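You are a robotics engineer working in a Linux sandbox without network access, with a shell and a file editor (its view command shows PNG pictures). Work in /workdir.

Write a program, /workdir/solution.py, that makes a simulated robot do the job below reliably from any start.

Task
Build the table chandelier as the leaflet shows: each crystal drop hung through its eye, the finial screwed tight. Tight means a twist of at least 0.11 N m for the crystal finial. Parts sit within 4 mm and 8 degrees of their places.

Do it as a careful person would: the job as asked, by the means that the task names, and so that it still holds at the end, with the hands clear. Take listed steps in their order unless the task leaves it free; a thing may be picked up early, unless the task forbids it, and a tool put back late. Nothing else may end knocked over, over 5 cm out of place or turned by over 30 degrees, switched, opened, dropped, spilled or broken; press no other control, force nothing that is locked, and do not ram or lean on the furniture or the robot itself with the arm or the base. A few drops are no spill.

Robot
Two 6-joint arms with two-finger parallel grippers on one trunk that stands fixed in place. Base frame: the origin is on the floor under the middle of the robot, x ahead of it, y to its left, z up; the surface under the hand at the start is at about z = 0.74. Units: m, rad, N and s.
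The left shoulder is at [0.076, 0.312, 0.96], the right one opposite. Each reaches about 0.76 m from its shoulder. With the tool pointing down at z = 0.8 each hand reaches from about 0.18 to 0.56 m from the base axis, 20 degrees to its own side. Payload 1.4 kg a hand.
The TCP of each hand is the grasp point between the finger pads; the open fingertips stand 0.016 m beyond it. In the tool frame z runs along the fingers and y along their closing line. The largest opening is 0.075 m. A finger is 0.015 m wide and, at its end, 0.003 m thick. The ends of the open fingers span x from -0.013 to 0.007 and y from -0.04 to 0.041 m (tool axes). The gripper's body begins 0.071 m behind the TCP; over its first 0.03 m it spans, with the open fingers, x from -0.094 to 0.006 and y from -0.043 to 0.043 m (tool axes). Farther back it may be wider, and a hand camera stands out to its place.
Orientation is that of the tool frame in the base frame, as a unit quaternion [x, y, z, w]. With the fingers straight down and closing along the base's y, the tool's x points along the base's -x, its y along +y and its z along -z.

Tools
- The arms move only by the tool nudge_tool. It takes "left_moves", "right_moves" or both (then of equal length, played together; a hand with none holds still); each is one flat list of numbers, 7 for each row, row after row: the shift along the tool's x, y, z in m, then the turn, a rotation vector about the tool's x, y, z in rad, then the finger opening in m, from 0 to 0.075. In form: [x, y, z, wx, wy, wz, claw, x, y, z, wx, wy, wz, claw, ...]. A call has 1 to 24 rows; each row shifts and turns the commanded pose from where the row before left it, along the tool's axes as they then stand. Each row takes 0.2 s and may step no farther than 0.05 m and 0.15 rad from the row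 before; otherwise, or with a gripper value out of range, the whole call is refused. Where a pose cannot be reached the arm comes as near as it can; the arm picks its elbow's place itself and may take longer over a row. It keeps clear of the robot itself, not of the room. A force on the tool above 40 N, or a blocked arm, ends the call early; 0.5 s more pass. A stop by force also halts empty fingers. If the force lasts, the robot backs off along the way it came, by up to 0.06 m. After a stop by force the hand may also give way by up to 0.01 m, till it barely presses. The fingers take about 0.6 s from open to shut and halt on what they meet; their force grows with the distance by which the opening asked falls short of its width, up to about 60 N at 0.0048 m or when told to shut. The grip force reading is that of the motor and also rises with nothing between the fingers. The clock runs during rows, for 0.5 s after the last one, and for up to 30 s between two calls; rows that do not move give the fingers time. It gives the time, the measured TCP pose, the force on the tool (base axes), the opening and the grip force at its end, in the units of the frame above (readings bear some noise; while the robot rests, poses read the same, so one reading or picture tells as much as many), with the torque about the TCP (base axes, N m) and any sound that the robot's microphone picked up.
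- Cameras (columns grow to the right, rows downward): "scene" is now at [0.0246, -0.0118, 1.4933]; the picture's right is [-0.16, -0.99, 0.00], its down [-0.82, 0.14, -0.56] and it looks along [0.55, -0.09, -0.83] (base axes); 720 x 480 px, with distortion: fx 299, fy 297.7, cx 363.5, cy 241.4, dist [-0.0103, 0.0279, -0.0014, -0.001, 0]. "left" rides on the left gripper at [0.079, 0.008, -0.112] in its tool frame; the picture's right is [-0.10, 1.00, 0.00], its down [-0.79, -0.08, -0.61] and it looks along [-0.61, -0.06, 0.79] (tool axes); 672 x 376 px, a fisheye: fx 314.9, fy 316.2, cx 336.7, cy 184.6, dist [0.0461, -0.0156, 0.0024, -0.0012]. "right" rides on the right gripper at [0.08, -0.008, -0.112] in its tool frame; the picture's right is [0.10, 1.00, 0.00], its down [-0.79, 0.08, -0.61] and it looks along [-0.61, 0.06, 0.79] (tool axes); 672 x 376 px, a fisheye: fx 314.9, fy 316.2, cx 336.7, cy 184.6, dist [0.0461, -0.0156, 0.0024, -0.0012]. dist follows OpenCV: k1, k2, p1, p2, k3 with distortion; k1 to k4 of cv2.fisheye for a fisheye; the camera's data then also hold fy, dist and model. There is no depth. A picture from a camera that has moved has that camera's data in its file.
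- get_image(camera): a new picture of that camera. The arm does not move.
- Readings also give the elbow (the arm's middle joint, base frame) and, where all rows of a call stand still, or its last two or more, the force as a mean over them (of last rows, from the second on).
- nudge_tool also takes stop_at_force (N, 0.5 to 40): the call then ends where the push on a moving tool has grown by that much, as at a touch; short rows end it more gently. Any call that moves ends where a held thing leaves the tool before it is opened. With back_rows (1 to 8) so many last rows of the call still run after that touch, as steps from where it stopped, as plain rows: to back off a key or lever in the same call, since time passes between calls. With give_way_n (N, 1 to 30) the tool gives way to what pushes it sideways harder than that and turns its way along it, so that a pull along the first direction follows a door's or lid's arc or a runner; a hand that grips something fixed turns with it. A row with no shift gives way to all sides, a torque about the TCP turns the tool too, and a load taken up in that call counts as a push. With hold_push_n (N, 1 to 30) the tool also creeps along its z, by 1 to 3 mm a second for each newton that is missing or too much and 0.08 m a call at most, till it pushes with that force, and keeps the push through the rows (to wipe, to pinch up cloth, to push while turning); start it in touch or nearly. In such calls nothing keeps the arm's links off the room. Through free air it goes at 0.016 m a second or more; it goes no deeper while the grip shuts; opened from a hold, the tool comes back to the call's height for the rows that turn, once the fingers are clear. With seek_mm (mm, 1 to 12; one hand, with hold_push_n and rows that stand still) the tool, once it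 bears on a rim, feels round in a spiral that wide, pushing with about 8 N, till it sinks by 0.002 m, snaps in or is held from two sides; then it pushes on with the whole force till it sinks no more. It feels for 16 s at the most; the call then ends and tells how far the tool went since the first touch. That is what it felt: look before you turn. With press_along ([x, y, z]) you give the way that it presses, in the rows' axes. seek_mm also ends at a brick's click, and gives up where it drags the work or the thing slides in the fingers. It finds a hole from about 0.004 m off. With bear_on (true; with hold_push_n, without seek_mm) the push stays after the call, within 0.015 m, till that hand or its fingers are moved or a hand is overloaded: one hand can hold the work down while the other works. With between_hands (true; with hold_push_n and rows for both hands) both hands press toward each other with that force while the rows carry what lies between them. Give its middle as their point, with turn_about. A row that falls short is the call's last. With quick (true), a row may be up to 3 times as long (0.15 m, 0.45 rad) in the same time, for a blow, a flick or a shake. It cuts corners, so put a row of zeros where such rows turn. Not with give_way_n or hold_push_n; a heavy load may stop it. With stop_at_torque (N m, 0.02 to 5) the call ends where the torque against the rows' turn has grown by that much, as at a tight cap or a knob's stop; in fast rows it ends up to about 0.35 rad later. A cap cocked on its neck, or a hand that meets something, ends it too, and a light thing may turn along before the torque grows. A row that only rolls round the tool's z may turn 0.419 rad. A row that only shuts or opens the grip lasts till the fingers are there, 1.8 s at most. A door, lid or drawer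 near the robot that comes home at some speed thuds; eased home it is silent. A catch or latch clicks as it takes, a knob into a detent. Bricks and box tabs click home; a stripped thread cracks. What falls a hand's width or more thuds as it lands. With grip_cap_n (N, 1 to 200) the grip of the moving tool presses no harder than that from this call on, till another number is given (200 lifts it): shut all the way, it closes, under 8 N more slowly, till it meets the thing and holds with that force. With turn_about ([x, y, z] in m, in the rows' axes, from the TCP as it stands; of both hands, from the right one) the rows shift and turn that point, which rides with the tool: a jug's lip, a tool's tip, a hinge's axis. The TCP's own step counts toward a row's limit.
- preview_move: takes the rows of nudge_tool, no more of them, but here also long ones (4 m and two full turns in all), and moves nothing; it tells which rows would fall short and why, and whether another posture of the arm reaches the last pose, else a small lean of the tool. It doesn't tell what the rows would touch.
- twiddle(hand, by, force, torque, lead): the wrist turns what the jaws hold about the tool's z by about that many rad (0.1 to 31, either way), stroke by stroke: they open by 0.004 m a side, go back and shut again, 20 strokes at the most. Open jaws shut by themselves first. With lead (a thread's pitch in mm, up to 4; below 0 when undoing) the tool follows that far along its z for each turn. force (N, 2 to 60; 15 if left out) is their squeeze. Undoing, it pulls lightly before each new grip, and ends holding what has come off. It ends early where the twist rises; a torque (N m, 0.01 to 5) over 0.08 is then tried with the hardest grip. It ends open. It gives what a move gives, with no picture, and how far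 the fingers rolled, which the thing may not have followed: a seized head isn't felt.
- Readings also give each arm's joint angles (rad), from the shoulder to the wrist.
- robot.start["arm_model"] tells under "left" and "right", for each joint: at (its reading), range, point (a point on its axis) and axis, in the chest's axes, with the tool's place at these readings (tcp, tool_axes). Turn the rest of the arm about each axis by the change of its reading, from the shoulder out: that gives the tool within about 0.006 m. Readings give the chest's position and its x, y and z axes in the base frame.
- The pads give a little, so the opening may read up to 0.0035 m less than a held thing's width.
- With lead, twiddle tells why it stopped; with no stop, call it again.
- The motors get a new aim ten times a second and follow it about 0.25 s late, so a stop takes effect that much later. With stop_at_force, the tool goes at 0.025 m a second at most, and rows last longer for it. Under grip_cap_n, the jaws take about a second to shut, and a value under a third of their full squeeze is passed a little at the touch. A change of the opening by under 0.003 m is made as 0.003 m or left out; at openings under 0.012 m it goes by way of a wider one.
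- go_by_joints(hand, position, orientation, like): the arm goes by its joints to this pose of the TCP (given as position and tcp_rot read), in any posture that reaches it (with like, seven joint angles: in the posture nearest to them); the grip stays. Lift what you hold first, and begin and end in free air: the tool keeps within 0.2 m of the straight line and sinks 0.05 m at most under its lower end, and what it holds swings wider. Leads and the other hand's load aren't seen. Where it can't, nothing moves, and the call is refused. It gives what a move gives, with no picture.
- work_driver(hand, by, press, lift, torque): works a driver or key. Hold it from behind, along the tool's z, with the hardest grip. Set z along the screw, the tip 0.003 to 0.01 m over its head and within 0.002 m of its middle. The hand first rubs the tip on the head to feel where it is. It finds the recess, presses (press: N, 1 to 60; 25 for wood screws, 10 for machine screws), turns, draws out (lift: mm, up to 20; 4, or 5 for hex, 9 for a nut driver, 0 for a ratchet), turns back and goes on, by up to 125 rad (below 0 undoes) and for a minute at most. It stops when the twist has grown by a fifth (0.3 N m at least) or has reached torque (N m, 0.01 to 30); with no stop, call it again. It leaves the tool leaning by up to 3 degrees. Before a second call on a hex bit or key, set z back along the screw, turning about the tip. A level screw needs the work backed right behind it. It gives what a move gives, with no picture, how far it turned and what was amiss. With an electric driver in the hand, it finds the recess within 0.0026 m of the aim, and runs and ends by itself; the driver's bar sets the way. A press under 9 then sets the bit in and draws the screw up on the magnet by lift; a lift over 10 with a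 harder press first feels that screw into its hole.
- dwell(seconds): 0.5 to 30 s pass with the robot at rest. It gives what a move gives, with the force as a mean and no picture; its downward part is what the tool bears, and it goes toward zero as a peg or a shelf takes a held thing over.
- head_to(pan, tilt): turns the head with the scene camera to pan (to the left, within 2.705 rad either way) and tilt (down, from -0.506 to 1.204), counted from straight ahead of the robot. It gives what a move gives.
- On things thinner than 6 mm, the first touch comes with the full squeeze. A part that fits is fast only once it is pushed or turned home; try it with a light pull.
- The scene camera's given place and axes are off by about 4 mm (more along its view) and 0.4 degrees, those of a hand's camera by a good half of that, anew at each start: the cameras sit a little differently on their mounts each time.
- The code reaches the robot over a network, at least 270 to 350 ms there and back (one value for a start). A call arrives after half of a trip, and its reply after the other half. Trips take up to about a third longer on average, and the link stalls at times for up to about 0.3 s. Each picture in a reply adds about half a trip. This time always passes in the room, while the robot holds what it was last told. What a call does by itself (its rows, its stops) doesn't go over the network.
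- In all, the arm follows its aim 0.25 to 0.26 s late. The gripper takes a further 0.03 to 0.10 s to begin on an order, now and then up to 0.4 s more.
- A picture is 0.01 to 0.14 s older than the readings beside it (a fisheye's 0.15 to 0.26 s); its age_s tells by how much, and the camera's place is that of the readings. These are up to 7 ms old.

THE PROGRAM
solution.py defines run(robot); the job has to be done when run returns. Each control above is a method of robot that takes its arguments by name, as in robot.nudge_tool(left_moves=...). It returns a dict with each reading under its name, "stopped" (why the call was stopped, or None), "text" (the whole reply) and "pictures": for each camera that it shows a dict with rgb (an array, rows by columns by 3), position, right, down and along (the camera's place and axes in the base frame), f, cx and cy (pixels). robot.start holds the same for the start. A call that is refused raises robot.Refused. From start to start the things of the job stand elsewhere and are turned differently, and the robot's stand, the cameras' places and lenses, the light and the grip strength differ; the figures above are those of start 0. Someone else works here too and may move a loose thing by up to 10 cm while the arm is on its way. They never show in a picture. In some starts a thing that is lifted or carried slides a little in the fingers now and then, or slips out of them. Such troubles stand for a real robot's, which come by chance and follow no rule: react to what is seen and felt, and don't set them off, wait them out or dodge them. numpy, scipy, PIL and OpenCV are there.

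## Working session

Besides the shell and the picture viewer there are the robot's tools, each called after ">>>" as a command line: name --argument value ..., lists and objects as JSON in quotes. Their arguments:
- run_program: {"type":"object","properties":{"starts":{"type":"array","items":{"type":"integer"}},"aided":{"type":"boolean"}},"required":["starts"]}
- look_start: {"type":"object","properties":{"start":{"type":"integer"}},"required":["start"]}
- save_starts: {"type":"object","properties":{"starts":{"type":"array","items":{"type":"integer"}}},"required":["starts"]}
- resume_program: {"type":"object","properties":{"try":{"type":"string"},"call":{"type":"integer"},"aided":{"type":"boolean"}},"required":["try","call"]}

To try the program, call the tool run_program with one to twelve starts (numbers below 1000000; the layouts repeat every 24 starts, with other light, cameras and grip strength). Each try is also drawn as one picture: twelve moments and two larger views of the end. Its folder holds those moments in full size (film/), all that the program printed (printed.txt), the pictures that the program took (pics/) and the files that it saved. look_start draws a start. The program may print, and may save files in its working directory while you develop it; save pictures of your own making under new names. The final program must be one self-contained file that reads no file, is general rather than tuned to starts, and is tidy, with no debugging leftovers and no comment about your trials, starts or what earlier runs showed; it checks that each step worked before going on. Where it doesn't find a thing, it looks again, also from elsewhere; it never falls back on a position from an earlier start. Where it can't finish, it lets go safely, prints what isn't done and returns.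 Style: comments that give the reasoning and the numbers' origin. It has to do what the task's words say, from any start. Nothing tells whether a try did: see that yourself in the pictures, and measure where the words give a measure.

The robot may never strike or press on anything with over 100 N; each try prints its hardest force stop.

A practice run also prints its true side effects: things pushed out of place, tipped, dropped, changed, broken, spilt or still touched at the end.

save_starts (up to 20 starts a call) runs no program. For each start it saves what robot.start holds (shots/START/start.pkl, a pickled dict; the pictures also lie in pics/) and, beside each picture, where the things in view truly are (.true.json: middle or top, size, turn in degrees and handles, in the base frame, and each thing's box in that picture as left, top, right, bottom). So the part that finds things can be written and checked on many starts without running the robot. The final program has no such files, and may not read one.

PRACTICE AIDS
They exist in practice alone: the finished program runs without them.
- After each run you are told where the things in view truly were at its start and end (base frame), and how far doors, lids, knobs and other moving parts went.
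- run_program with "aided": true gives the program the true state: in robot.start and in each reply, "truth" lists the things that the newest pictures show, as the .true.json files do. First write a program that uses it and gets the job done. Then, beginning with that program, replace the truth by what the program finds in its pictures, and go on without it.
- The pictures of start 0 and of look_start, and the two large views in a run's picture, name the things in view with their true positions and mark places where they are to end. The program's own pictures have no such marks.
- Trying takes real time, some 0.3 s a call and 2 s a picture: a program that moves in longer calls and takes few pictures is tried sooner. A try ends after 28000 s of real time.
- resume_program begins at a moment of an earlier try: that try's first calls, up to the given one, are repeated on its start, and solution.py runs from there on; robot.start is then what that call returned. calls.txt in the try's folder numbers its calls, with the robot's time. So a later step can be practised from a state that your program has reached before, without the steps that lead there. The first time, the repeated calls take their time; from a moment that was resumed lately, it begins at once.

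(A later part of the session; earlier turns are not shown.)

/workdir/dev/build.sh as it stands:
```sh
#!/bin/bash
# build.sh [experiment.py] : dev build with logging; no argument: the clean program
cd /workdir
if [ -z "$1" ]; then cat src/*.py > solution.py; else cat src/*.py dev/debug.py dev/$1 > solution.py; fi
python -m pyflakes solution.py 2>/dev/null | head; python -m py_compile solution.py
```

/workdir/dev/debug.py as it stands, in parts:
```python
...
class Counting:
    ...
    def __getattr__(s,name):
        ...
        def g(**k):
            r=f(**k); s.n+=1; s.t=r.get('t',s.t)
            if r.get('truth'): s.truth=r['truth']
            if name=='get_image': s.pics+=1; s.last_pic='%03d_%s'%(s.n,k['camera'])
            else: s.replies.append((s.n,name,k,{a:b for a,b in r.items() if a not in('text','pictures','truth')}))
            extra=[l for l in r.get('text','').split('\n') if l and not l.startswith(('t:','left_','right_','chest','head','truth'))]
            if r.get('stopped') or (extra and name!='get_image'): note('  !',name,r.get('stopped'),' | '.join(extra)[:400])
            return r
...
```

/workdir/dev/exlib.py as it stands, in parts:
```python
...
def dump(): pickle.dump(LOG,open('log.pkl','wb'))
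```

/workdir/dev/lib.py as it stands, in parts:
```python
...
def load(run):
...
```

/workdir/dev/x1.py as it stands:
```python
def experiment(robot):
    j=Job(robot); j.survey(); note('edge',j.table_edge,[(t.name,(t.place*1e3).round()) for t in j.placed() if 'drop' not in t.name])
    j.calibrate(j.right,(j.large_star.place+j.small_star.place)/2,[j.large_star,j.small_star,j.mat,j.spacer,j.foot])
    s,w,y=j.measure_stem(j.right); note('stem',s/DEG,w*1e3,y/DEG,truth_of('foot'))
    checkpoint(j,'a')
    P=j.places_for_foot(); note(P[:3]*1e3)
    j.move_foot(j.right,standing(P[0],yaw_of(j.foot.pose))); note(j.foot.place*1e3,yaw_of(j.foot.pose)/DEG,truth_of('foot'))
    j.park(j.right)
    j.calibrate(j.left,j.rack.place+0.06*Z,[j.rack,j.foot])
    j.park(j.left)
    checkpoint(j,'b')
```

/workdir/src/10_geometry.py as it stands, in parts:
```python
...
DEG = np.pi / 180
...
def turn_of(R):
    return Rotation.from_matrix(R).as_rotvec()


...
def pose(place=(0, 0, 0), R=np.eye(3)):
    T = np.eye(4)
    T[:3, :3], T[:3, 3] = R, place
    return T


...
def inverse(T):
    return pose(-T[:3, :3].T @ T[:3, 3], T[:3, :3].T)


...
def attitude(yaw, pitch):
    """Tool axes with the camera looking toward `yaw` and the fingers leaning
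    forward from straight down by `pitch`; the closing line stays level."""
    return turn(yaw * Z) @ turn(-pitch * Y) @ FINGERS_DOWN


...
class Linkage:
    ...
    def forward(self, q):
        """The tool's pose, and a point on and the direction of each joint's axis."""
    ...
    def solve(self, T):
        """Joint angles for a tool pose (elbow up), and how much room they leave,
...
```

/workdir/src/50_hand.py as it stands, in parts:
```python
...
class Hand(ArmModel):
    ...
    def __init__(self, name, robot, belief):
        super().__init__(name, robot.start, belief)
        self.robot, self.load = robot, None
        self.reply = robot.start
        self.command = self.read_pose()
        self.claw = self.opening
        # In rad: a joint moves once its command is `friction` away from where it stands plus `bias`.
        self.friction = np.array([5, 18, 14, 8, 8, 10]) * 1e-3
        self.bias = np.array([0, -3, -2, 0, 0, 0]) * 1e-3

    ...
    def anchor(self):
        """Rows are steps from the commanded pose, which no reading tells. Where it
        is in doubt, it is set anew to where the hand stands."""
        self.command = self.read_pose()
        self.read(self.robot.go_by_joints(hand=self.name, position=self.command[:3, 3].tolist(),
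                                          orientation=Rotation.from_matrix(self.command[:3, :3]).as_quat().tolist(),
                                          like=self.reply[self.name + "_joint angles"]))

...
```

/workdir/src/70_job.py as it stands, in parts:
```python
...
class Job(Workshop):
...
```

>>> run_program --starts '[8,17]' --aided true

```text
start 8: the program ran to its end; ended at 3 s after 3 calls; force stops 0; side effects: none; picture: runs/009_start8/film.png
truly, at the start (base frame, m): chandelier foot middle [0.468, 0.005, 0.835], turned -15.0 degrees; large star middle [0.503, -0.228, 0.759], turned -26.0 degrees; crystal spacer middle [0.447, -0.343, 0.775], turned -71.0 degrees; small star middle [0.374, -0.254, 0.759], turned -26.0 degrees; clear crystal drop middle [0.589, 0.294, 0.804], turned -114.0 degrees; clear crystal drop middle [0.571, 0.253, 0.804], turned -114.0 degrees; clear crystal drop middle [0.553, 0.213, 0.804], turned -114.0 degrees; clear crystal drop middle [0.535, 0.173, 0.804], turned -114.0 degrees; pink crystal drop middle [0.521, 0.324, 0.796], turned -114.0 degrees; pink crystal drop middle [0.503, 0.284, 0.796], turned -114.0 degrees; pink crystal drop middle [0.485, 0.244, 0.796], turned -114.0 degrees; pink crystal drop middle [0.467, 0.204, 0.796], turned -114.0 degrees; purple crystal drop middle [0.452, 0.355, 0.788], turned -114.0 degrees; purple crystal drop middle [0.434, 0.315, 0.788], turned -114.0 degrees; purple crystal drop middle [0.416, 0.275, 0.788], turned -114.0 degrees; purple crystal drop middle [0.398, 0.235, 0.788], turned -114.0 degrees
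truly, at the end (base frame, m): chandelier foot middle [0.468, 0.005, 0.835], turned -15.0 degrees; large star middle [0.503, -0.228, 0.759], turned -26.0 degrees; crystal spacer middle [0.447, -0.343, 0.775], turned -71.0 degrees; small star middle [0.374, -0.254, 0.759], turned -26.0 degrees; clear crystal drop middle [0.589, 0.294, 0.804], turned -114.0 degrees; clear crystal drop middle [0.571, 0.253, 0.804], turned -114.0 degrees; clear crystal drop middle [0.553, 0.213, 0.804], turned -114.0 degrees; clear crystal drop middle [0.535, 0.173, 0.804], turned -114.0 degrees; pink crystal drop middle [0.521, 0.324, 0.796], turned -114.0 degrees; pink crystal drop middle [0.503, 0.284, 0.796], turned -114.0 degrees; pink crystal drop middle [0.485, 0.244, 0.796], turned -114.0 degrees; pink crystal drop middle [0.467, 0.204, 0.796], turned -114.0 degrees; purple crystal drop middle [0.452, 0.355, 0.788], turned -114.0 degrees; purple crystal drop middle [0.434, 0.315, 0.788], turned -114.0 degrees; purple crystal drop middle [0.416, 0.275, 0.788], turned -114.0 degrees; purple crystal drop middle [0.398, 0.235, 0.788], turned -114.0 degrees
END Refused('0.0751 is not a number from 0 to 0.075') calls 2 pics 0 t 2.0 cpu 1

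start 17: the program ran to its end; ended at 3 s after 3 calls; force stops 0; side effects: none; picture: runs/009_start17/film.png
truly, at the start (base frame, m): chandelier foot middle [0.528, 0.093, 0.835], turned 1.0 degrees; large star middle [0.603, -0.166, 0.759], turned -57.0 degrees; crystal spacer middle [0.496, -0.235, 0.775], turned -102.0 degrees; small star middle [0.48, -0.121, 0.759], turned -57.0 degrees; clear crystal drop middle [0.601, 0.393, 0.804], turned -98.0 degrees; clear crystal drop middle [0.595, 0.349, 0.804], turned -98.0 degrees; clear crystal drop middle [0.589, 0.305, 0.804], turned -98.0 degrees; clear crystal drop middle [0.583, 0.262, 0.804], turned -98.0 degrees; pink crystal drop middle [0.526, 0.402, 0.796], turned -98.0 degrees; pink crystal drop middle [0.521, 0.359, 0.796], turned -98.0 degrees; pink crystal drop middle [0.515, 0.315, 0.796], turned -98.0 degrees; pink crystal drop middle [0.509, 0.272, 0.796], turned -98.0 degrees; purple crystal drop middle [0.452, 0.412, 0.788], turned -98.0 degrees; purple crystal drop middle [0.446, 0.369, 0.788], turned -98.0 degrees; purple crystal drop middle [0.441, 0.325, 0.788], turned -98.0 degrees; purple crystal drop middle [0.435, 0.281, 0.788], turned -98.0 degrees
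truly, at the end (base frame, m): chandelier foot middle [0.528, 0.093, 0.835], turned 1.0 degrees; large star middle [0.603, -0.166, 0.759], turned -57.0 degrees; crystal spacer middle [0.496, -0.235, 0.775], turned -102.0 degrees; small star middle [0.48, -0.121, 0.759], turned -57.0 degrees; clear crystal drop middle [0.601, 0.393, 0.804], turned -98.0 degrees; clear crystal drop middle [0.595, 0.349, 0.804], turned -98.0 degrees; clear crystal drop middle [0.589, 0.305, 0.804], turned -98.0 degrees; clear crystal drop middle [0.583, 0.262, 0.804], turned -98.0 degrees; pink crystal drop middle [0.526, 0.402, 0.796], turned -98.0 degrees; pink crystal drop middle [0.521, 0.359, 0.796], turned -98.0 degrees; pink crystal drop middle [0.515, 0.315, 0.796], turned -98.0 degrees; pink crystal drop middle [0.509, 0.272, 0.796], turned -98.0 degrees; purple crystal drop middle [0.452, 0.412, 0.788], turned -98.0 degrees; purple crystal drop middle [0.446, 0.369, 0.788], turned -98.0 degrees; purple crystal drop middle [0.441, 0.325, 0.788], turned -98.0 degrees; purple crystal drop middle [0.435, 0.281, 0.788], turned -98.0 degrees
END Refused('0.0751 is not a number from 0 to 0.075') calls 2 pics 0 t 2.5 cpu 1
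```

```bash
cd /workdir && sed -i 's/self.claw = self.opening/self.claw = self.OPEN/' src/50_hand.py && dev/build.sh x1.py
```

```text
(no output)
```

>>> run_program --starts '[8]' --aided true

```text
start 8: the program ran to its end; ended at 120 s after 51 calls; force stops 0; side effects: none; picture: runs/010_start8/film.png
truly, at the start (base frame, m): chandelier foot middle [0.468, 0.005, 0.835], turned -15.0 degrees; large star middle [0.503, -0.228, 0.759], turned -26.0 degrees; crystal spacer middle [0.447, -0.343, 0.775], turned -71.0 degrees; small star middle [0.374, -0.254, 0.759], turned -26.0 degrees; clear crystal drop middle [0.589, 0.294, 0.804], turned -114.0 degrees; clear crystal drop middle [0.571, 0.253, 0.804], turned -114.0 degrees; clear crystal drop middle [0.553, 0.213, 0.804], turned -114.0 degrees; clear crystal drop middle [0.535, 0.173, 0.804], turned -114.0 degrees; pink crystal drop middle [0.521, 0.324, 0.796], turned -114.0 degrees; pink crystal drop middle [0.503, 0.284, 0.796], turned -114.0 degrees; pink crystal drop middle [0.485, 0.244, 0.796], turned -114.0 degrees; pink crystal drop middle [0.467, 0.204, 0.796], turned -114.0 degrees; purple crystal drop middle [0.452, 0.355, 0.788], turned -114.0 degrees; purple crystal drop middle [0.434, 0.315, 0.788], turned -114.0 degrees; purple crystal drop middle [0.416, 0.275, 0.788], turned -114.0 degrees; purple crystal drop middle [0.398, 0.235, 0.788], turned -114.0 degrees
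truly, at the end (base frame, m): chandelier foot middle [0.45, -0.005, 0.835], turned -21.0 degrees; large star middle [0.503, -0.228, 0.759], turned -26.0 degrees; crystal spacer middle [0.447, -0.343, 0.775], turned -71.0 degrees; small star middle [0.374, -0.254, 0.759], turned -26.0 degrees; clear crystal drop middle [0.589, 0.294, 0.804], turned -114.0 degrees; clear crystal drop middle [0.571, 0.253, 0.804], turned -114.0 degrees; clear crystal drop middle [0.553, 0.213, 0.804], turned -114.0 degrees; clear crystal drop middle [0.535, 0.173, 0.804], turned -114.0 degrees; pink crystal drop middle [0.521, 0.324, 0.796], turned -114.0 degrees; pink crystal drop middle [0.503, 0.284, 0.796], turned -114.0 degrees; pink crystal drop middle [0.485, 0.244, 0.796], turned -114.0 degrees; pink crystal drop middle [0.467, 0.204, 0.796], turned -114.0 degrees; purple crystal drop middle [0.452, 0.355, 0.788], turned -114.0 degrees; purple crystal drop middle [0.434, 0.315, 0.788], turned -114.0 degrees; purple crystal drop middle [0.416, 0.275, 0.788], turned -114.0 degrees; purple crystal drop middle [0.398, 0.235, 0.788], turned -114.0 degrees
END Trouble('the right arm was stopped: stopped in row 8 (right hand): the held thing left the tool; the commanded pose is now the measured one') calls 51 pics 16 t 120.0 cpu 18
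```

```bash
cd /workdir; cut -c1-260 runs/010_start8/out.txt | grep -v "^  \|Traceback"
```

```text
 [320. -30. 740.]
 [330. -40. 740.]]
<run_path>.Trouble: the right arm was stopped: stopped in row 8 (right hand): the held thing left the tool; the commanded pose is now the measured one
```

```bash
cd /workdir && cut -c1-230 runs/010_start8/out.txt | head -90 | tr -s ' '
```

```text
 3 5.3 ! nudge_tool None left joints allow a turn about the tool's z of: [1.92, -2.269]
 3 5.3 mv l 6 at [ 220. 530. 1000.] [45. 0.] err [ 1.3 0.9 -0. ] [0.3 0. 0.5] dq [ -2. 3. -4. -2. -3. -10.] b [ 1. -5. 1. 1. 2. 6.] f [ 6. 17. 13. 7. 9. 7.]
 4 10.8 ! nudge_tool None right joints allow a turn about the tool's z of: [2.269, -1.92]
 4 10.8 mv r 19 at [ 220. -530. 1000.] [-45. 0.] err [0.3 0.4 0.1] [-0.2 0.1 0.2] dq [ 4. -3. 2. -2. 3. -0.] b [-2. -1. -3. 1. -2. 0.] f [ 6. 17. 13. 7. 9. 10.]
 6 12.1 edge 0.2500000000000001 [('foot', array([470., 2., 740.])), ('large star', array([ 507., -234., 750.])), ('small star', array([ 377., -260., 750.])), ('spacer', array([ 450., -350., 750.])), ('rack', array([497., 
 7 28.1 ! nudge_tool None right joints allow a turn about the tool's z of: [2.094, -2.094]
 7 28.1 mv r 14 at [ 368. -249. 903.] [ 8. 15.] err [-1.5 -1.2 -0.5] [ 0.2 0.2 -0.1] dq [-6. -2. 5. 1. -5. -2.] b [ 1. 0. -6. 0. 2. 2.] f [ 8. 17. 12. 8. 11. 11.]
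 8 28.1 see 008_right see_fingers 0.97 181/186 sd [2.7 2.1 2.5] d [ 2.8 -1.5 -0.2] [-0.2 -0.1 -0.1]
 9 28.1 see 009_right large star 0.98 191/194 sd [26.7 19.5 16.7] d [-13. -2.3 -10.1] [-1.2 2.6 -0.9]
 9 28.1 see 009_right small star 0.85 79/145 sd [9.4 9.2 1.2] d [1.2 4.8 0.4] [ 0. 0.1 -1.2]
 9 28.1 see 009_right mat 0.93 137/241 sd [8.4 8.3 0.8] d [ 0.8 0.7 -1.2] [ 0.1 -0.1 -0.6]
 9 28.1 see 009_right spacer 0.87 39/45 sd [6.7 6.2 0.7] d [-1.1 3.4 0.1] [0. 0. 0.]
 9 28.1 see 009_right foot 0.93 75/81 sd [9.9 7.6 1. ] d [ 4.6 -1.2 0.1] [ 0. -0. -0.3]
 10 34.6 ! nudge_tool None right joints allow a turn about the tool's z of: [3.316, -0.873]
 10 34.6 mv r 8 at [ 423. -277. 854.] [68. 15.] err [2. 1.1 0.4] [-0.2 -0.5 0.7] dq [ 4. 0. -2. -4. 3. -9.] b [-2. -0. -5. 3. 1. 7.] f [ 9. 17. 12. 9. 11. 8.]
 11 34.6 see 011_right see_fingers 0.97 181/186 sd [0.2 0.2 0.5] d [-0. -0. 0.] [-0. -0. -0.]
 12 34.6 see 012_right large star 0.82 195/251 sd [2.2 1.5 2.6] d [0.9 0.3 2. ] [-0. -0.1 0. ]
 12 34.6 see 012_right small star 0.26 45/185 sd [0.9 0.7 0.9] d [-0.2 -2.5 -2. ] [-0.1 -0.1 -0.1]
 12 34.6 see 012_right mat 1.00 203/336 sd [1.2 0.8 0.8] d [ 1.4 -0. -1.6] [-0. -0.1 -0. ]
 12 34.6 see 012_right spacer 0.79 15/63 sd [1. 0.6 0.7] d [ 1.2 -0.1 0.1] [-0. -0. -0.1]
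 12 34.6 see 012_right foot 0.90 65/79 sd [1.1 1. 0.8] d [-0. 0. 0.4] [ 0. -0. 0.]
 13 39.3 ! nudge_tool None right joints allow a turn about the tool's z of: [2.793, -1.396]
 13 39.3 mv r 6 at [ 373. -293. 823.] [38. 45.] err [0.4 0.6 1.6] [ 0.4 0.2 -0.7] dq [ 1. -5. -1. 2. 2. 17.] b [-2. 3. -4. 2. -1. -3.] f [ 9. 15. 12. 9. 12. 4.]
 14 39.3 see 014_right large star 0.71 94/133 sd [2.3 1.5 2.5] d [ 1.6 -0.5 -1.1] [0.1 0. 0. ]
 14 39.3 see 014_right small star 0.60 98/163 sd [1.2 0.8 0.7] d [-1.6 -0.4 1.8] [-0.1 -0. 0.1]
 14 39.3 see 014_right mat 0.86 155/293 sd [0.8 0.6 0.6] d [ 0.4 -0. -1. ] [-0.1 -0.1 -0.1]
 14 39.3 see 014_right spacer 0.81 60/74 sd [1. 0.6 0.6] d [-0.6 -0.7 -0.7] [ 0. 0.1 -0. ]
 14 39.3 see 014_right foot 0.83 40/77 sd [0.9 0.8 0.6] d [-0.4 0.2 0.1] [0. 0. 0.]
 15 44.3 ! nudge_tool None right joints allow a turn about the tool's z of: [1.222, -2.967]
 15 44.3 mv r 9 at [ 368. -210. 823.] [-22. 45.] err [ 1.1 0.8 -0.7] [-0.1 0.2 0. ] dq [ 1. 8. -9. 5. 0. -0.] b [-3. -2. 1. -2. -1. -3.] f [ 9. 13. 10. 8. 12. 4.]
 16 44.3 see 016_right large star 0.76 103/135 sd [1.3 1.8 1.8] d [1.2 0.7 1.3] [ 0. -0.2 -0.1]
 16 44.3 see 016_right small star 0.77 123/159 sd [0.8 0.6 0.5] d [-0.1 0.8 -0.4] [-0. -0. 0.]
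 16 44.3 see 016_right mat 0.94 197/247 sd [0.7 0.6 0.5] d [-0.1 0.5 -0.1] [ 0.2 -0. -0.1]
 16 44.3 see 016_right spacer 0.93 43/52 sd [0.9 0.5 0.5] d [ 0.4 0.2 -0.4] [0. 0. 0.]
 16 44.3 see 016_right foot 1.00 107/115 sd [0.8 0.8 0.7] d [0.1 0.4 1.9] [ 0.1 -0.1 -0. ]
 17 48.4 ! nudge_tool None right joints allow a turn about the tool's z of: [0.873, -3.316]
 17 48.4 mv r 6 at [ 426. -215. 854.] [-52. 15.] err [-2.7 -0.3 -0.2] [ 0.3 0.3 -0.1] dq [-2. -6. 9. 1. -7. 1.] b [-2. 1. -5. -3. 3. -3.] f [ 8. 15. 12. 7. 10. 4.]
 18 48.4 see 018_right large star 0.95 221/252 sd [1.3 1.1 1.3] d [-0. 0.5 -0. ] [-0. 0. 0.1]
 18 48.4 see 018_right small star 0.86 151/182 sd [0.7 0.5 0.5] d [ 0.4 -0. 0.1] [ 0. -0. 0.1]
 18 48.4 see 018_right mat 0.95 205/299 sd [0.6 0.5 0.5] d [-0. 0.5 -0.8] [-0. 0.1 0.1]
 18 48.4 see 018_right spacer 0.81 21/49 sd [0.7 0.5 0.5] d [ 0.7 0.5 -0.3] [ 0. -0. 0.1]
 18 48.4 see 018_right foot 1.00 5/250 sd [0.7 0.6 0.6] d [ 0.5 -0.3 0.2] [ 0. -0. -0.]
 19 53.2 ! nudge_tool None right joints allow a turn about the tool's z of: [2.094, -2.094]
 19 53.2 mv r 8 at [ 449. -239. 823.] [8. 0.] err [3. 0.3 1.5] [ 0.1 -0.6 0.4] dq [ 0. -1. -7. -3. 0. -7.] b [-2. 2. -1. -2. 3. 1.] f [ 8. 15. 11. 8. 10. 2.]
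 20 53.2 see 020_right large star 0.90 236/304 sd [1.2 1. 1.3] d [-1. -0.6 0.4] [-0. 0.1 -0.1]
 20 53.2 see 020_right small star 0.63 66/228 sd [0.6 0.5 0.5] d [-0.2 -0. 0.4] [-0. 0. -0.]
 20 53.2 see 020_right mat 0.93 142/351 sd [0.5 0.4 0.5] d [-0.5 0.3 -0.7] [0. 0.1 0. ]
 20 53.2 see 020_right spacer 0.80 51/64 sd [0.6 0.4 0.5] d [0.3 0.2 0.2] [ 0. -0. 0.]
 20 53.2 see 020_right foot 0.93 87/103 sd [0.7 0.5 0.6] d [ 0.2 -0. 0.3] [ 0. -0. 0.]
 21 58.0 ! nudge_tool None right joints allow a turn about the tool's z of: [2.094, -2.094]
 21 58.0 mv r 12 at [438. -16. 913.] [36. 45.] err [-0.1 0.1 1.4] [0. 0.2 0.2] dq [-1. -1. -6. 8. -4. -1.] b [-1. 3. 3. -6. 6. 3.] f [ 8. 15. 12. 10. 12. 3.]
 22 58.0 see 022_right foot 0.95 58/149 sd [1.8 1.7 1.6] d [ 1.7 -1.4 1.6] [ 0.2 -0.1 -0.2]
 23 62.0 ! nudge_tool None right joints allow a turn about the tool's z of: [2.967, -1.222]
 23 62.0 mv r 6 at [460. -35. 913.] [81. 45.] err [ 1. -1.5 -0. ] [ 0. -0.1 -0.1] dq [-4. -0. 1. -1. -1. -3.] b [-0. 3. 2. -6. 6. 5.] f [ 8. 15. 13. 10. 11. 3.]
 24 62.0 see 024_right foot 0.73 46/147 sd [1.5 1.2 1.2] d [-0.5 0.2 0.3] [ 0. 0.1 -0. ]
 25 65.6 ! nudge_tool None right joints allow a turn about the tool's z of: [2.269, -1.92]
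 25 65.6 mv r 5 at [443. -24. 913.] [51. 45.] err [ 1.4 -1.2 -5.8] [-0.4 0.3 -0.8] dq [ -1. 13. 3. -10. 11. 8.] b [ 0. -6. -0. 0. -0. 0.] f [ 8. 19. 12. 8. 9. 2.]
 26 65.6 see 026_right foot 0.83 54/131 sd [1.3 1.2 1.2] d [0.8 0.2 0.6] [ 0.1 -0.1 -0. ]
 27 69.2 ! nudge_tool None right joints allow a turn about the tool's z of: [1.745, -2.443]
 27 69.2 mv r 5 at [435. -7. 913.] [21. 45.] err [1. 0.8 2.7] [ 0.3 -0.3 -0.2] dq [ 0. -3. -3. -1. 3. 4.] b [-0. -4. 2. 1. -2. -2.] f [ 8. 20. 11. 8. 8. 2.]
 28 69.2 see 028_right foot 0.97 56/169 sd [1.1 1.3 1.2] d [ 1. -1.9 0.6] [ 0. -0. -0.2]
 29 72.8 ! nudge_tool None right joints allow a turn about the tool's z of: [1.222, -2.967]
 29 72.8 mv r 5 at [436. 13. 913.] [-9. 45.] err [-1.4 -0.6 0.2] [-0. 0.3 0. ] dq [ 0. -2. 0. 8. -3. 2.] b [-1. -3. 1. -4. 1. -3.] f [ 7. 20. 11. 6. 9. 2.]
 30 72.8 see 030_right foot 0.91 58/145 sd [1. 1.2 1.2] d [ 0.2 -0.4 0.3] [-0.1 -0. -0. ]
 30 72.8 stem [-144.2 -98.5 -128.9 -159.5 171.4] [13.5 13.5 12.9 13.6 10.2] 69.5 [{'name': 'chandelier foot', 'centre': [0.468, 0.005, 0.835], 'size': [0.12, 0.12, 0.191], 'yaw': -15.0, 'tilt': 0, 'foot_top_z': [0.74, 0.931]}
 30 72.8 == checkpoint a
 30 72.8 [[320. -40. 740.]
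 [320. -30. 740.]
 [330. -40. 740.]]
 31 74.9 ! nudge_tool None right joints allow a turn about the tool's z of: [1.222, -2.967]
 31 74.9 claw r (0.0257,) -> 0.0254 0.0
 32 81.0 ! nudge_tool None right joints allow a turn about the tool's z of: [2.618, -1.396]
 32 81.0 mv r 14 at [459. -32. 926.] [70. 45.] err [-1.1 2.7 -1.5] [-0.6 -0.3 0.3] dq [10. 3. -1. -1. 12. -3.] b [-7. -5. 2. -3. -5. -1.] f [ 5. 19. 11. 6. 6. 3.]
 33 81.0 see 033_right foot 0.77 95/260 sd [1.3 1.1 1.2] d [ 1.2 -1. 0.2] [0. 0. 2.5]
 34 83.6 ! nudge_tool None right joints allow a turn about the tool's z of: [2.793, -1.396]
 34 83.6 mv r 3 at [460. -33. 926.] [72. 45.] err [ 1.6 -0.5 -0.7] [ 0.1 -0. -0.4] dq [-2. 2. 1. -7. 2. 6.] b [-6. -6. 1. 1. -7. -5.] f [ 5. 19. 12. 8. 7. 5.]
 35 86.7 ! nudge_tool None right joints allow a turn about the tool's z of: [2.618, -1.396]
 35 86.7 mv r 8 at [473. 1. 890.] [72. 45.] err [ 0.2 -2.8 2.3] [ 0.3 -0. 0.3] dq [ -8. -7. 4. 5. -11. -9.] b [-1. -2. -1. -2. 1. 1.] f [ 7. 21. 13. 9. 10. 7.]
 36 86.7 see 036_right foot 0.76 129/321 sd [1. 0.9 1. ] d [-1.9 1. -0.8] [-0. 0.2 0.4]
 37 89.3 ! nudge_tool None right joints allow a turn about the tool's z of: [2.618, -1.396]
 37 89.3 mv r 3 at [473. 1. 890.] [72. 45.] err [ 0.1 -0.8 -0.9] [ 0. 0.2 -0.1] dq [-2. 2. 1. 0. -2. 2.] b [ 1. -3. -2. -2. 2. 0.] f [ 7. 20. 13. 9. 11. 7.]
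 38 91.4 ! nudge_tool None right joints allow a turn about the tool's z of: [2.618, -1.396]
 38 91.4 mv r 3 at [473. 1. 890.] [72. 45.] err [1.8 1.9 2.9] [ 0.2 -0.4 -0. ] dq [ 2. 0. -9. 0. 2. 2.] b [-0. -4. 4. -2. 1. -2.] f [ 7. 21. 11. 9. 10. 8.]
 39 93.4 ! nudge_tool None right joints allow a turn about the tool's z of: [2.618, -1.396]
 39 93.4 mv r 3 at [473. 1. 890.] [72. 45.] err [ 0.2 -0.6 -1. ] [-0.1 0.1 -0.2] dq [-1. 2. 0. 0. 2. 1.] b [-0. -4. 4. -2. -2. -3.] f [ 7. 21. 10. 9. 12. 8.]
 40 95.5 ! nudge_tool None right joints allow a turn about the tool's z of: [2.618, -1.396]
 40 95.5 mv r 3 at [473. 1. 890.] [72. 45.] err [-0.6 -0.4 -1. ] [-0.1 0.2 -0.1] dq [0. 0. 2. 0. 1. 1.] b [-0. -5. 4. -2. -3. -5.] f [ 7. 21. 10. 9. 12. 9.]
 41 97.5 ! nudge_tool None right joints allow a turn about the tool's z of: [2.618, -1.396]
 41 97.5 claw r (0, 40) -> 0.0097 33.9
 42 100.3 ! nudge_tool None right joints allow a turn about the tool's z of: [2.618, -1.571]
```

```bash
cd /workdir && sed -i "s/l.startswith(('t:','left_','right_','chest','head','truth'))/l.startswith(('t:','left_','right_','chest','head','truth')) and 'joints allow' not in l/" dev/debug.py; grep -v "joints allow" runs/010_start8/out.txt | cut -c1-230 | tr -s ' ' | sed -n '72,84p'; python - <<'EOF'
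import pickle
d=pickle.load(open('/workdir/runs/010_start8/dbg.pkl','rb'))
for n,name,k,r in d['replies'][-12:]: print(n,name,r['right_position'],r['right_wrist_force'],r['right_torque'],r['right_gripper_width'],r['right_gripper_force'])
EOF
ls runs/010_start8/film
```

```text
 46 109.7 mv r 3 at [472. 1. 900.] [70. 45.] err [-5.3 -3.8 -8. ] [-1. 1.7 -0.2] dq [-0. 7. 7. 20. 3. 2.] b [ -1. -47. -16. -30. -14. 3.] f [ 7. 30. 15. 13. 16. 14.]
 47 111.8 mv r 3 at [472. 1. 900.] [70. 45.] err [-5.4 -3.9 -6.2] [-1. 1.5 -0.2] dq [-0. 3. 7. 22. 3. 1.] b [ -1. -49. -20. -42. -18. 2.] f [ 7. 30. 17. 18. 17. 14.]
 48 113.8 mv r 3 at [472. 1. 900.] [70. 45.] err [-5.4 -3.3 -6. ] [-1. 1.4 -0.1] dq [ 1. 3. 7. 20. 3. 0.] b [ -1. -51. -25. -54. -21. 2.] f [ 7. 30. 19. 23. 19. 14.]
 49 115.9 mv r 3 at [472. 1. 900.] [70. 45.] err [-2.7 -2.3 -3.7] [-0.6 0.8 -0.1] dq [-0. 2. 4. 11. 3. 0.] b [ -2. -52. -27. -61. -24. 2.] f [ 8. 30. 20. 26. 20. 14.]
Traceback (most recent call last):
 File "solution.py", line 1374, in run
 try: experiment(ROB)
 ~~~~~~~~~~^^^^^
 File "solution.py", line 1385, in experiment
 j.move_foot(j.right,standing(P[0],yaw_of(j.foot.pose))); note(j.foot.place*1e3,yaw_of(j.foot.pose)/DEG,truth_of('foot'))
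 ~~~~~~~~~~~^^^^^^^^^^^^^^^^^^^^^^^^^^^^^^^^^^^^^^^^^^^^
 File "solution.py", line 1305, in move_foot
 hand.slide(shifted(goal @ grip, lift))
40 nudge_tool [0.4695, 0.0039, 0.8871] [1.8, 1.3, -0.4] [-0.04, 0.1, -0.09] 0.0254 0.1
41 nudge_tool [0.4702, 0.0034, 0.8868] [1.1, 0.7, 0.3] [-0.08, 0.05, 0.11] 0.0097 33.9
42 nudge_tool [0.4674, 0.0043, 0.8875] [1.7, 0.6, -3.8] [0.2, -0.19, 0.08] 0.0097 33.7
43 nudge_tool [0.4675, 0.002, 0.888] [0.0, -0.2, -5.0] [0.2, -0.25, 0.01] 0.0097 34.2
44 nudge_tool [0.4652, 0.0006, 0.8886] [-0.5, 0.8, -6.4] [0.17, -0.2, 0.03] 0.0097 34.0
45 nudge_tool [0.4635, 0.0007, 0.8895] [2.5, 2.1, -5.4] [0.1, -0.09, 0.0] 0.0097 33.7
46 nudge_tool [0.4635, 0.0004, 0.8897] [4.8, 2.6, -6.0] [0.05, -0.1, 0.03] 0.0097 34.2
47 nudge_tool [0.4636, 0.0005, 0.8925] [2.5, 1.2, -6.4] [0.06, -0.01, 0.0] 0.0097 33.3
48 nudge_tool [0.4633, 0.0014, 0.893] [1.0, 0.5, -6.9] [0.06, 0.0, 0.04] 0.0097 33.7
49 nudge_tool [0.4665, 0.0019, 0.8948] [-0.1, 0.5, -7.8] [0.03, -0.03, 0.01] 0.0097 34.6
50 nudge_tool [0.4387, 0.0042, 0.9376] [-0.3, 0.2, -0.4] [-0.01, 0.01, -0.02] 0.0 35.6
51 go_by_joints [0.4389, 0.0039, 0.9376] [0.5, 0.6, -0.3] [-0.01, 0.03, 0.01] 0.0 35.3
00_0s.png
01_11s.png
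02_12s.png
03_35s.png
04_48s.png
05_62s.png
06_69s.png
07_81s.png
08_93s.png
09_107s.png
10_114s.png
11_120s.png
```

View /workdir/runs/010_start8/film.png

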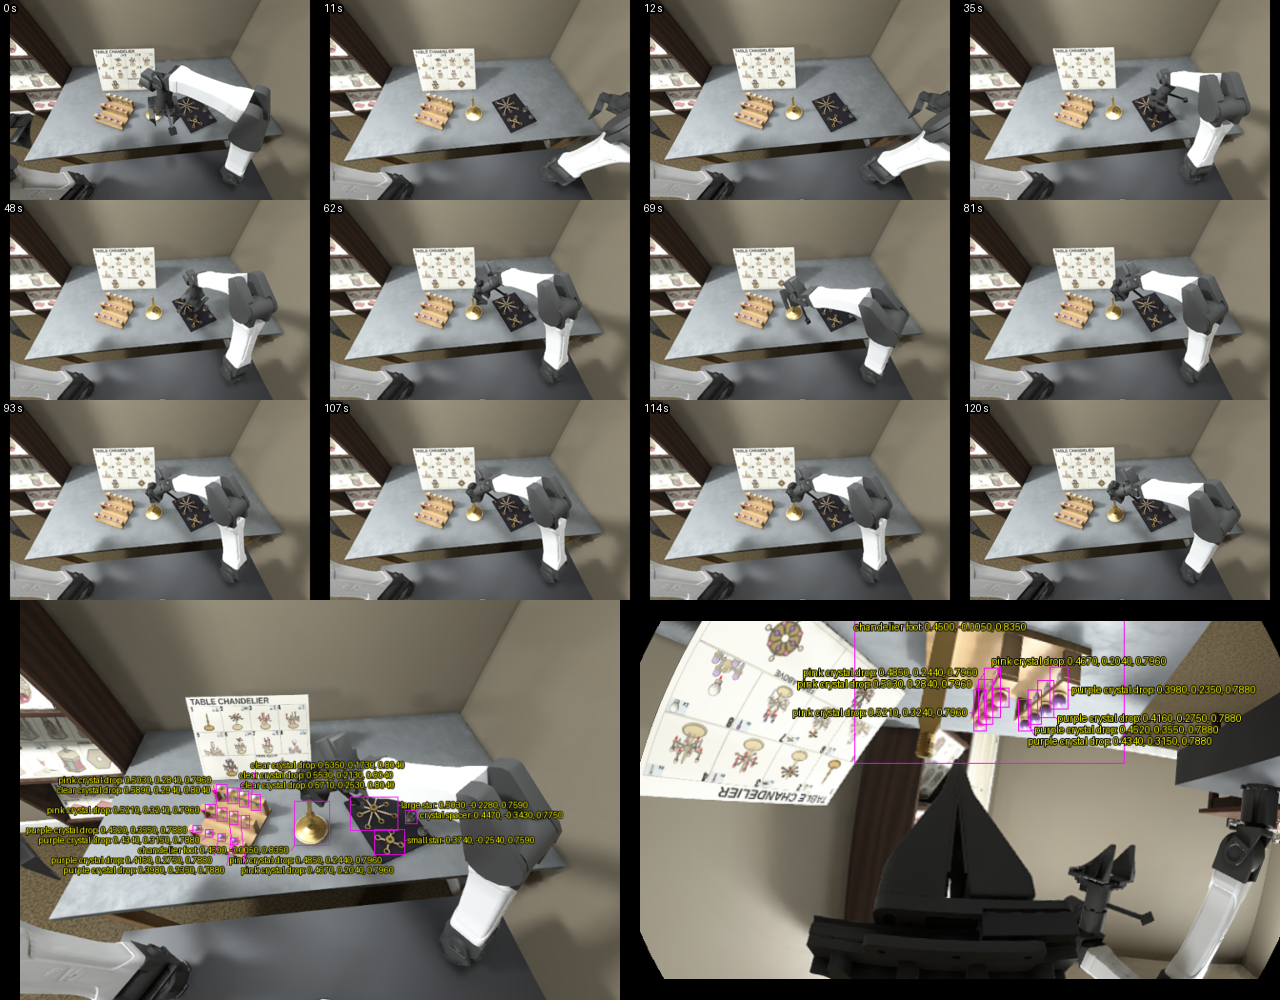

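```bash
cd /workdir && cat > dev/x2.py <<'EOF'
def experiment(robot):
    j=Job(robot); H=(j.left,j.right); rng=np.random.default_rng(int(robot.start['left_position'][0]*1e4)); D=[]
    for h in H: h.anchor()
    def go(Q,dwell=0):
        k={}
        for h,qs in zip(H,Q):
            rows=[]
            for q in qs:
                T=h.linkage.forward(q)[0]; s=inverse(h.command)@T; h.command=T; rows+=[*s[:3,3],*turn_of(s[:3,:3]),0.075]
            k[h.name+'_moves']=[float(x) for x in rows]
        r=robot.nudge_tool(**k); D.append((np.array(Q),r))
        if dwell: D.append((None,robot.dwell(seconds=dwell)))
    cur=[h.linkage.solve(h.command)[0] for h in H]
    for x,y,z,yaw,pitch in ((0.36,0.36,1.0,0,20),(0.46,0.3,1.02,30,45),(0.33,0.3,0.97,-50,30),(0.3,0.42,0.95,40,0),(0.5,0.42,1.03,0,50)):
        base=[h.linkage.solve(pose((x,y*h.side,z),attitude(yaw*DEG*h.side,pitch*DEG)))[0] for h in H]
        s=np.linspace(0,1,22)[1:,None]; s=s*s*(3-2*s)
        go([c+(b-c)*s for c,b in zip(cur,base)],1.0); cur=base
        for i in range(26):
            n=rng.choice([1,2,3,5,8]); s=np.linspace(0,1,n+1)[1:,None]
            if i%2: s=s*s*(3-2*s)
            if i%3==0: new=[b+rng.uniform(-1,1,6)*[40,30,30,60,60,80]*1e-3*min(1,0.25+n/5) for b in base]
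            else: new=[c+rng.normal(0,1,6)*[8,16,14,12,12,12]*1e-3 for c in cur]
            new=[c+np.clip(w-c,-0.03*n,0.03*n) for c,w in zip(cur,new)]
            go([c+(w-c)*s for c,w in zip(cur,new)],0.8 if i%2==0 else 0); cur=new
    pickle.dump((D,robot.start['arm_model'],robot.start['chest position']),open('ident.pkl','wb'))
EOF
dev/build.sh x2.py
```

```text
(no output)
```

>>> run_program --starts '[8,3]' --aided true

```text
start 8: the program ran to its end; ended at 350 s after 207 calls; force stops 0; side effects: none; picture: runs/011_start8/film.png
truly, at the start (base frame, m): chandelier foot middle [0.468, 0.005, 0.835], turned -15.0 degrees; large star middle [0.503, -0.228, 0.759], turned -26.0 degrees; crystal spacer middle [0.447, -0.343, 0.775], turned -71.0 degrees; small star middle [0.374, -0.254, 0.759], turned -26.0 degrees; clear crystal drop middle [0.589, 0.294, 0.804], turned -114.0 degrees; clear crystal drop middle [0.571, 0.253, 0.804], turned -114.0 degrees; clear crystal drop middle [0.553, 0.213, 0.804], turned -114.0 degrees; clear crystal drop middle [0.535, 0.173, 0.804], turned -114.0 degrees; pink crystal drop middle [0.521, 0.324, 0.796], turned -114.0 degrees; pink crystal drop middle [0.503, 0.284, 0.796], turned -114.0 degrees; pink crystal drop middle [0.485, 0.244, 0.796], turned -114.0 degrees; pink crystal drop middle [0.467, 0.204, 0.796], turned -114.0 degrees; purple crystal drop middle [0.452, 0.355, 0.788], turned -114.0 degrees; purple crystal drop middle [0.434, 0.315, 0.788], turned -114.0 degrees; purple crystal drop middle [0.416, 0.275, 0.788], turned -114.0 degrees; purple crystal drop middle [0.398, 0.235, 0.788], turned -114.0 degrees
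truly, at the end (base frame, m): chandelier foot middle [0.468, 0.005, 0.835], turned -15.0 degrees; large star middle [0.503, -0.228, 0.759], turned -26.0 degrees; crystal spacer middle [0.447, -0.343, 0.775], turned -71.0 degrees; small star middle [0.374, -0.254, 0.759], turned -26.0 degrees; clear crystal drop middle [0.589, 0.294, 0.804], turned -114.0 degrees; clear crystal drop middle [0.571, 0.253, 0.804], turned -114.0 degrees; clear crystal drop middle [0.553, 0.213, 0.804], turned -114.0 degrees; clear crystal drop middle [0.535, 0.173, 0.804], turned -114.0 degrees; pink crystal drop middle [0.521, 0.324, 0.796], turned -114.0 degrees; pink crystal drop middle [0.503, 0.284, 0.796], turned -114.0 degrees; pink crystal drop middle [0.485, 0.244, 0.796], turned -114.0 degrees; pink crystal drop middle [0.467, 0.204, 0.796], turned -114.0 degrees; purple crystal drop middle [0.452, 0.355, 0.788], turned -114.0 degrees; purple crystal drop middle [0.434, 0.315, 0.788], turned -114.0 degrees; purple crystal drop middle [0.416, 0.275, 0.788], turned -114.0 degrees; purple crystal drop middle [0.398, 0.235, 0.788], turned -114.0 degrees
END ok calls 207 pics 0 t 349.9 cpu 1

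start 3: the program ran to its end; ended at 349 s after 207 calls; force stops 0; side effects: none; picture: runs/011_start3/film.png
truly, at the start (base frame, m): chandelier foot middle [0.521, -0.048, 0.835], turned -104.0 degrees; large star middle [0.508, -0.308, 0.759], turned -47.0 degrees; crystal spacer middle [0.415, -0.394, 0.775], turned -92.0 degrees; small star middle [0.379, -0.285, 0.759], turned -47.0 degrees; clear crystal drop middle [0.571, 0.21, 0.804], turned -116.0 degrees; clear crystal drop middle [0.552, 0.171, 0.804], turned -116.0 degrees; clear crystal drop middle [0.532, 0.131, 0.804], turned -116.0 degrees; clear crystal drop middle [0.513, 0.092, 0.804], turned -116.0 degrees; pink crystal drop middle [0.504, 0.243, 0.796], turned -116.0 degrees; pink crystal drop middle [0.485, 0.204, 0.796], turned -116.0 degrees; pink crystal drop middle [0.465, 0.164, 0.796], turned -116.0 degrees; pink crystal drop middle [0.446, 0.125, 0.796], turned -116.0 degrees; purple crystal drop middle [0.437, 0.276, 0.788], turned -116.0 degrees; purple crystal drop middle [0.417, 0.237, 0.788], turned -116.0 degrees; purple crystal drop middle [0.398, 0.197, 0.788], turned -116.0 degrees; purple crystal drop middle [0.378, 0.158, 0.788], turned -116.0 degrees
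truly, at the end (base frame, m): chandelier foot middle [0.521, -0.048, 0.835], turned -104.0 degrees; large star middle [0.508, -0.308, 0.759], turned -47.0 degrees; crystal spacer middle [0.415, -0.394, 0.775], turned -92.0 degrees; small star middle [0.379, -0.285, 0.759], turned -47.0 degrees; clear crystal drop middle [0.571, 0.21, 0.804], turned -116.0 degrees; clear crystal drop middle [0.552, 0.171, 0.804], turned -116.0 degrees; clear crystal drop middle [0.532, 0.131, 0.804], turned -116.0 degrees; clear crystal drop middle [0.513, 0.092, 0.804], turned -116.0 degrees; pink crystal drop middle [0.504, 0.243, 0.796], turned -116.0 degrees; pink crystal drop middle [0.485, 0.204, 0.796], turned -116.0 degrees; pink crystal drop middle [0.465, 0.164, 0.796], turned -116.0 degrees; pink crystal drop middle [0.446, 0.125, 0.796], turned -116.0 degrees; purple crystal drop middle [0.437, 0.276, 0.788], turned -116.0 degrees; purple crystal drop middle [0.417, 0.237, 0.788], turned -116.0 degrees; purple crystal drop middle [0.398, 0.197, 0.788], turned -116.0 degrees; purple crystal drop middle [0.378, 0.158, 0.788], turned -116.0 degrees
END ok calls 207 pics 0 t 349.0 cpu 1
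```

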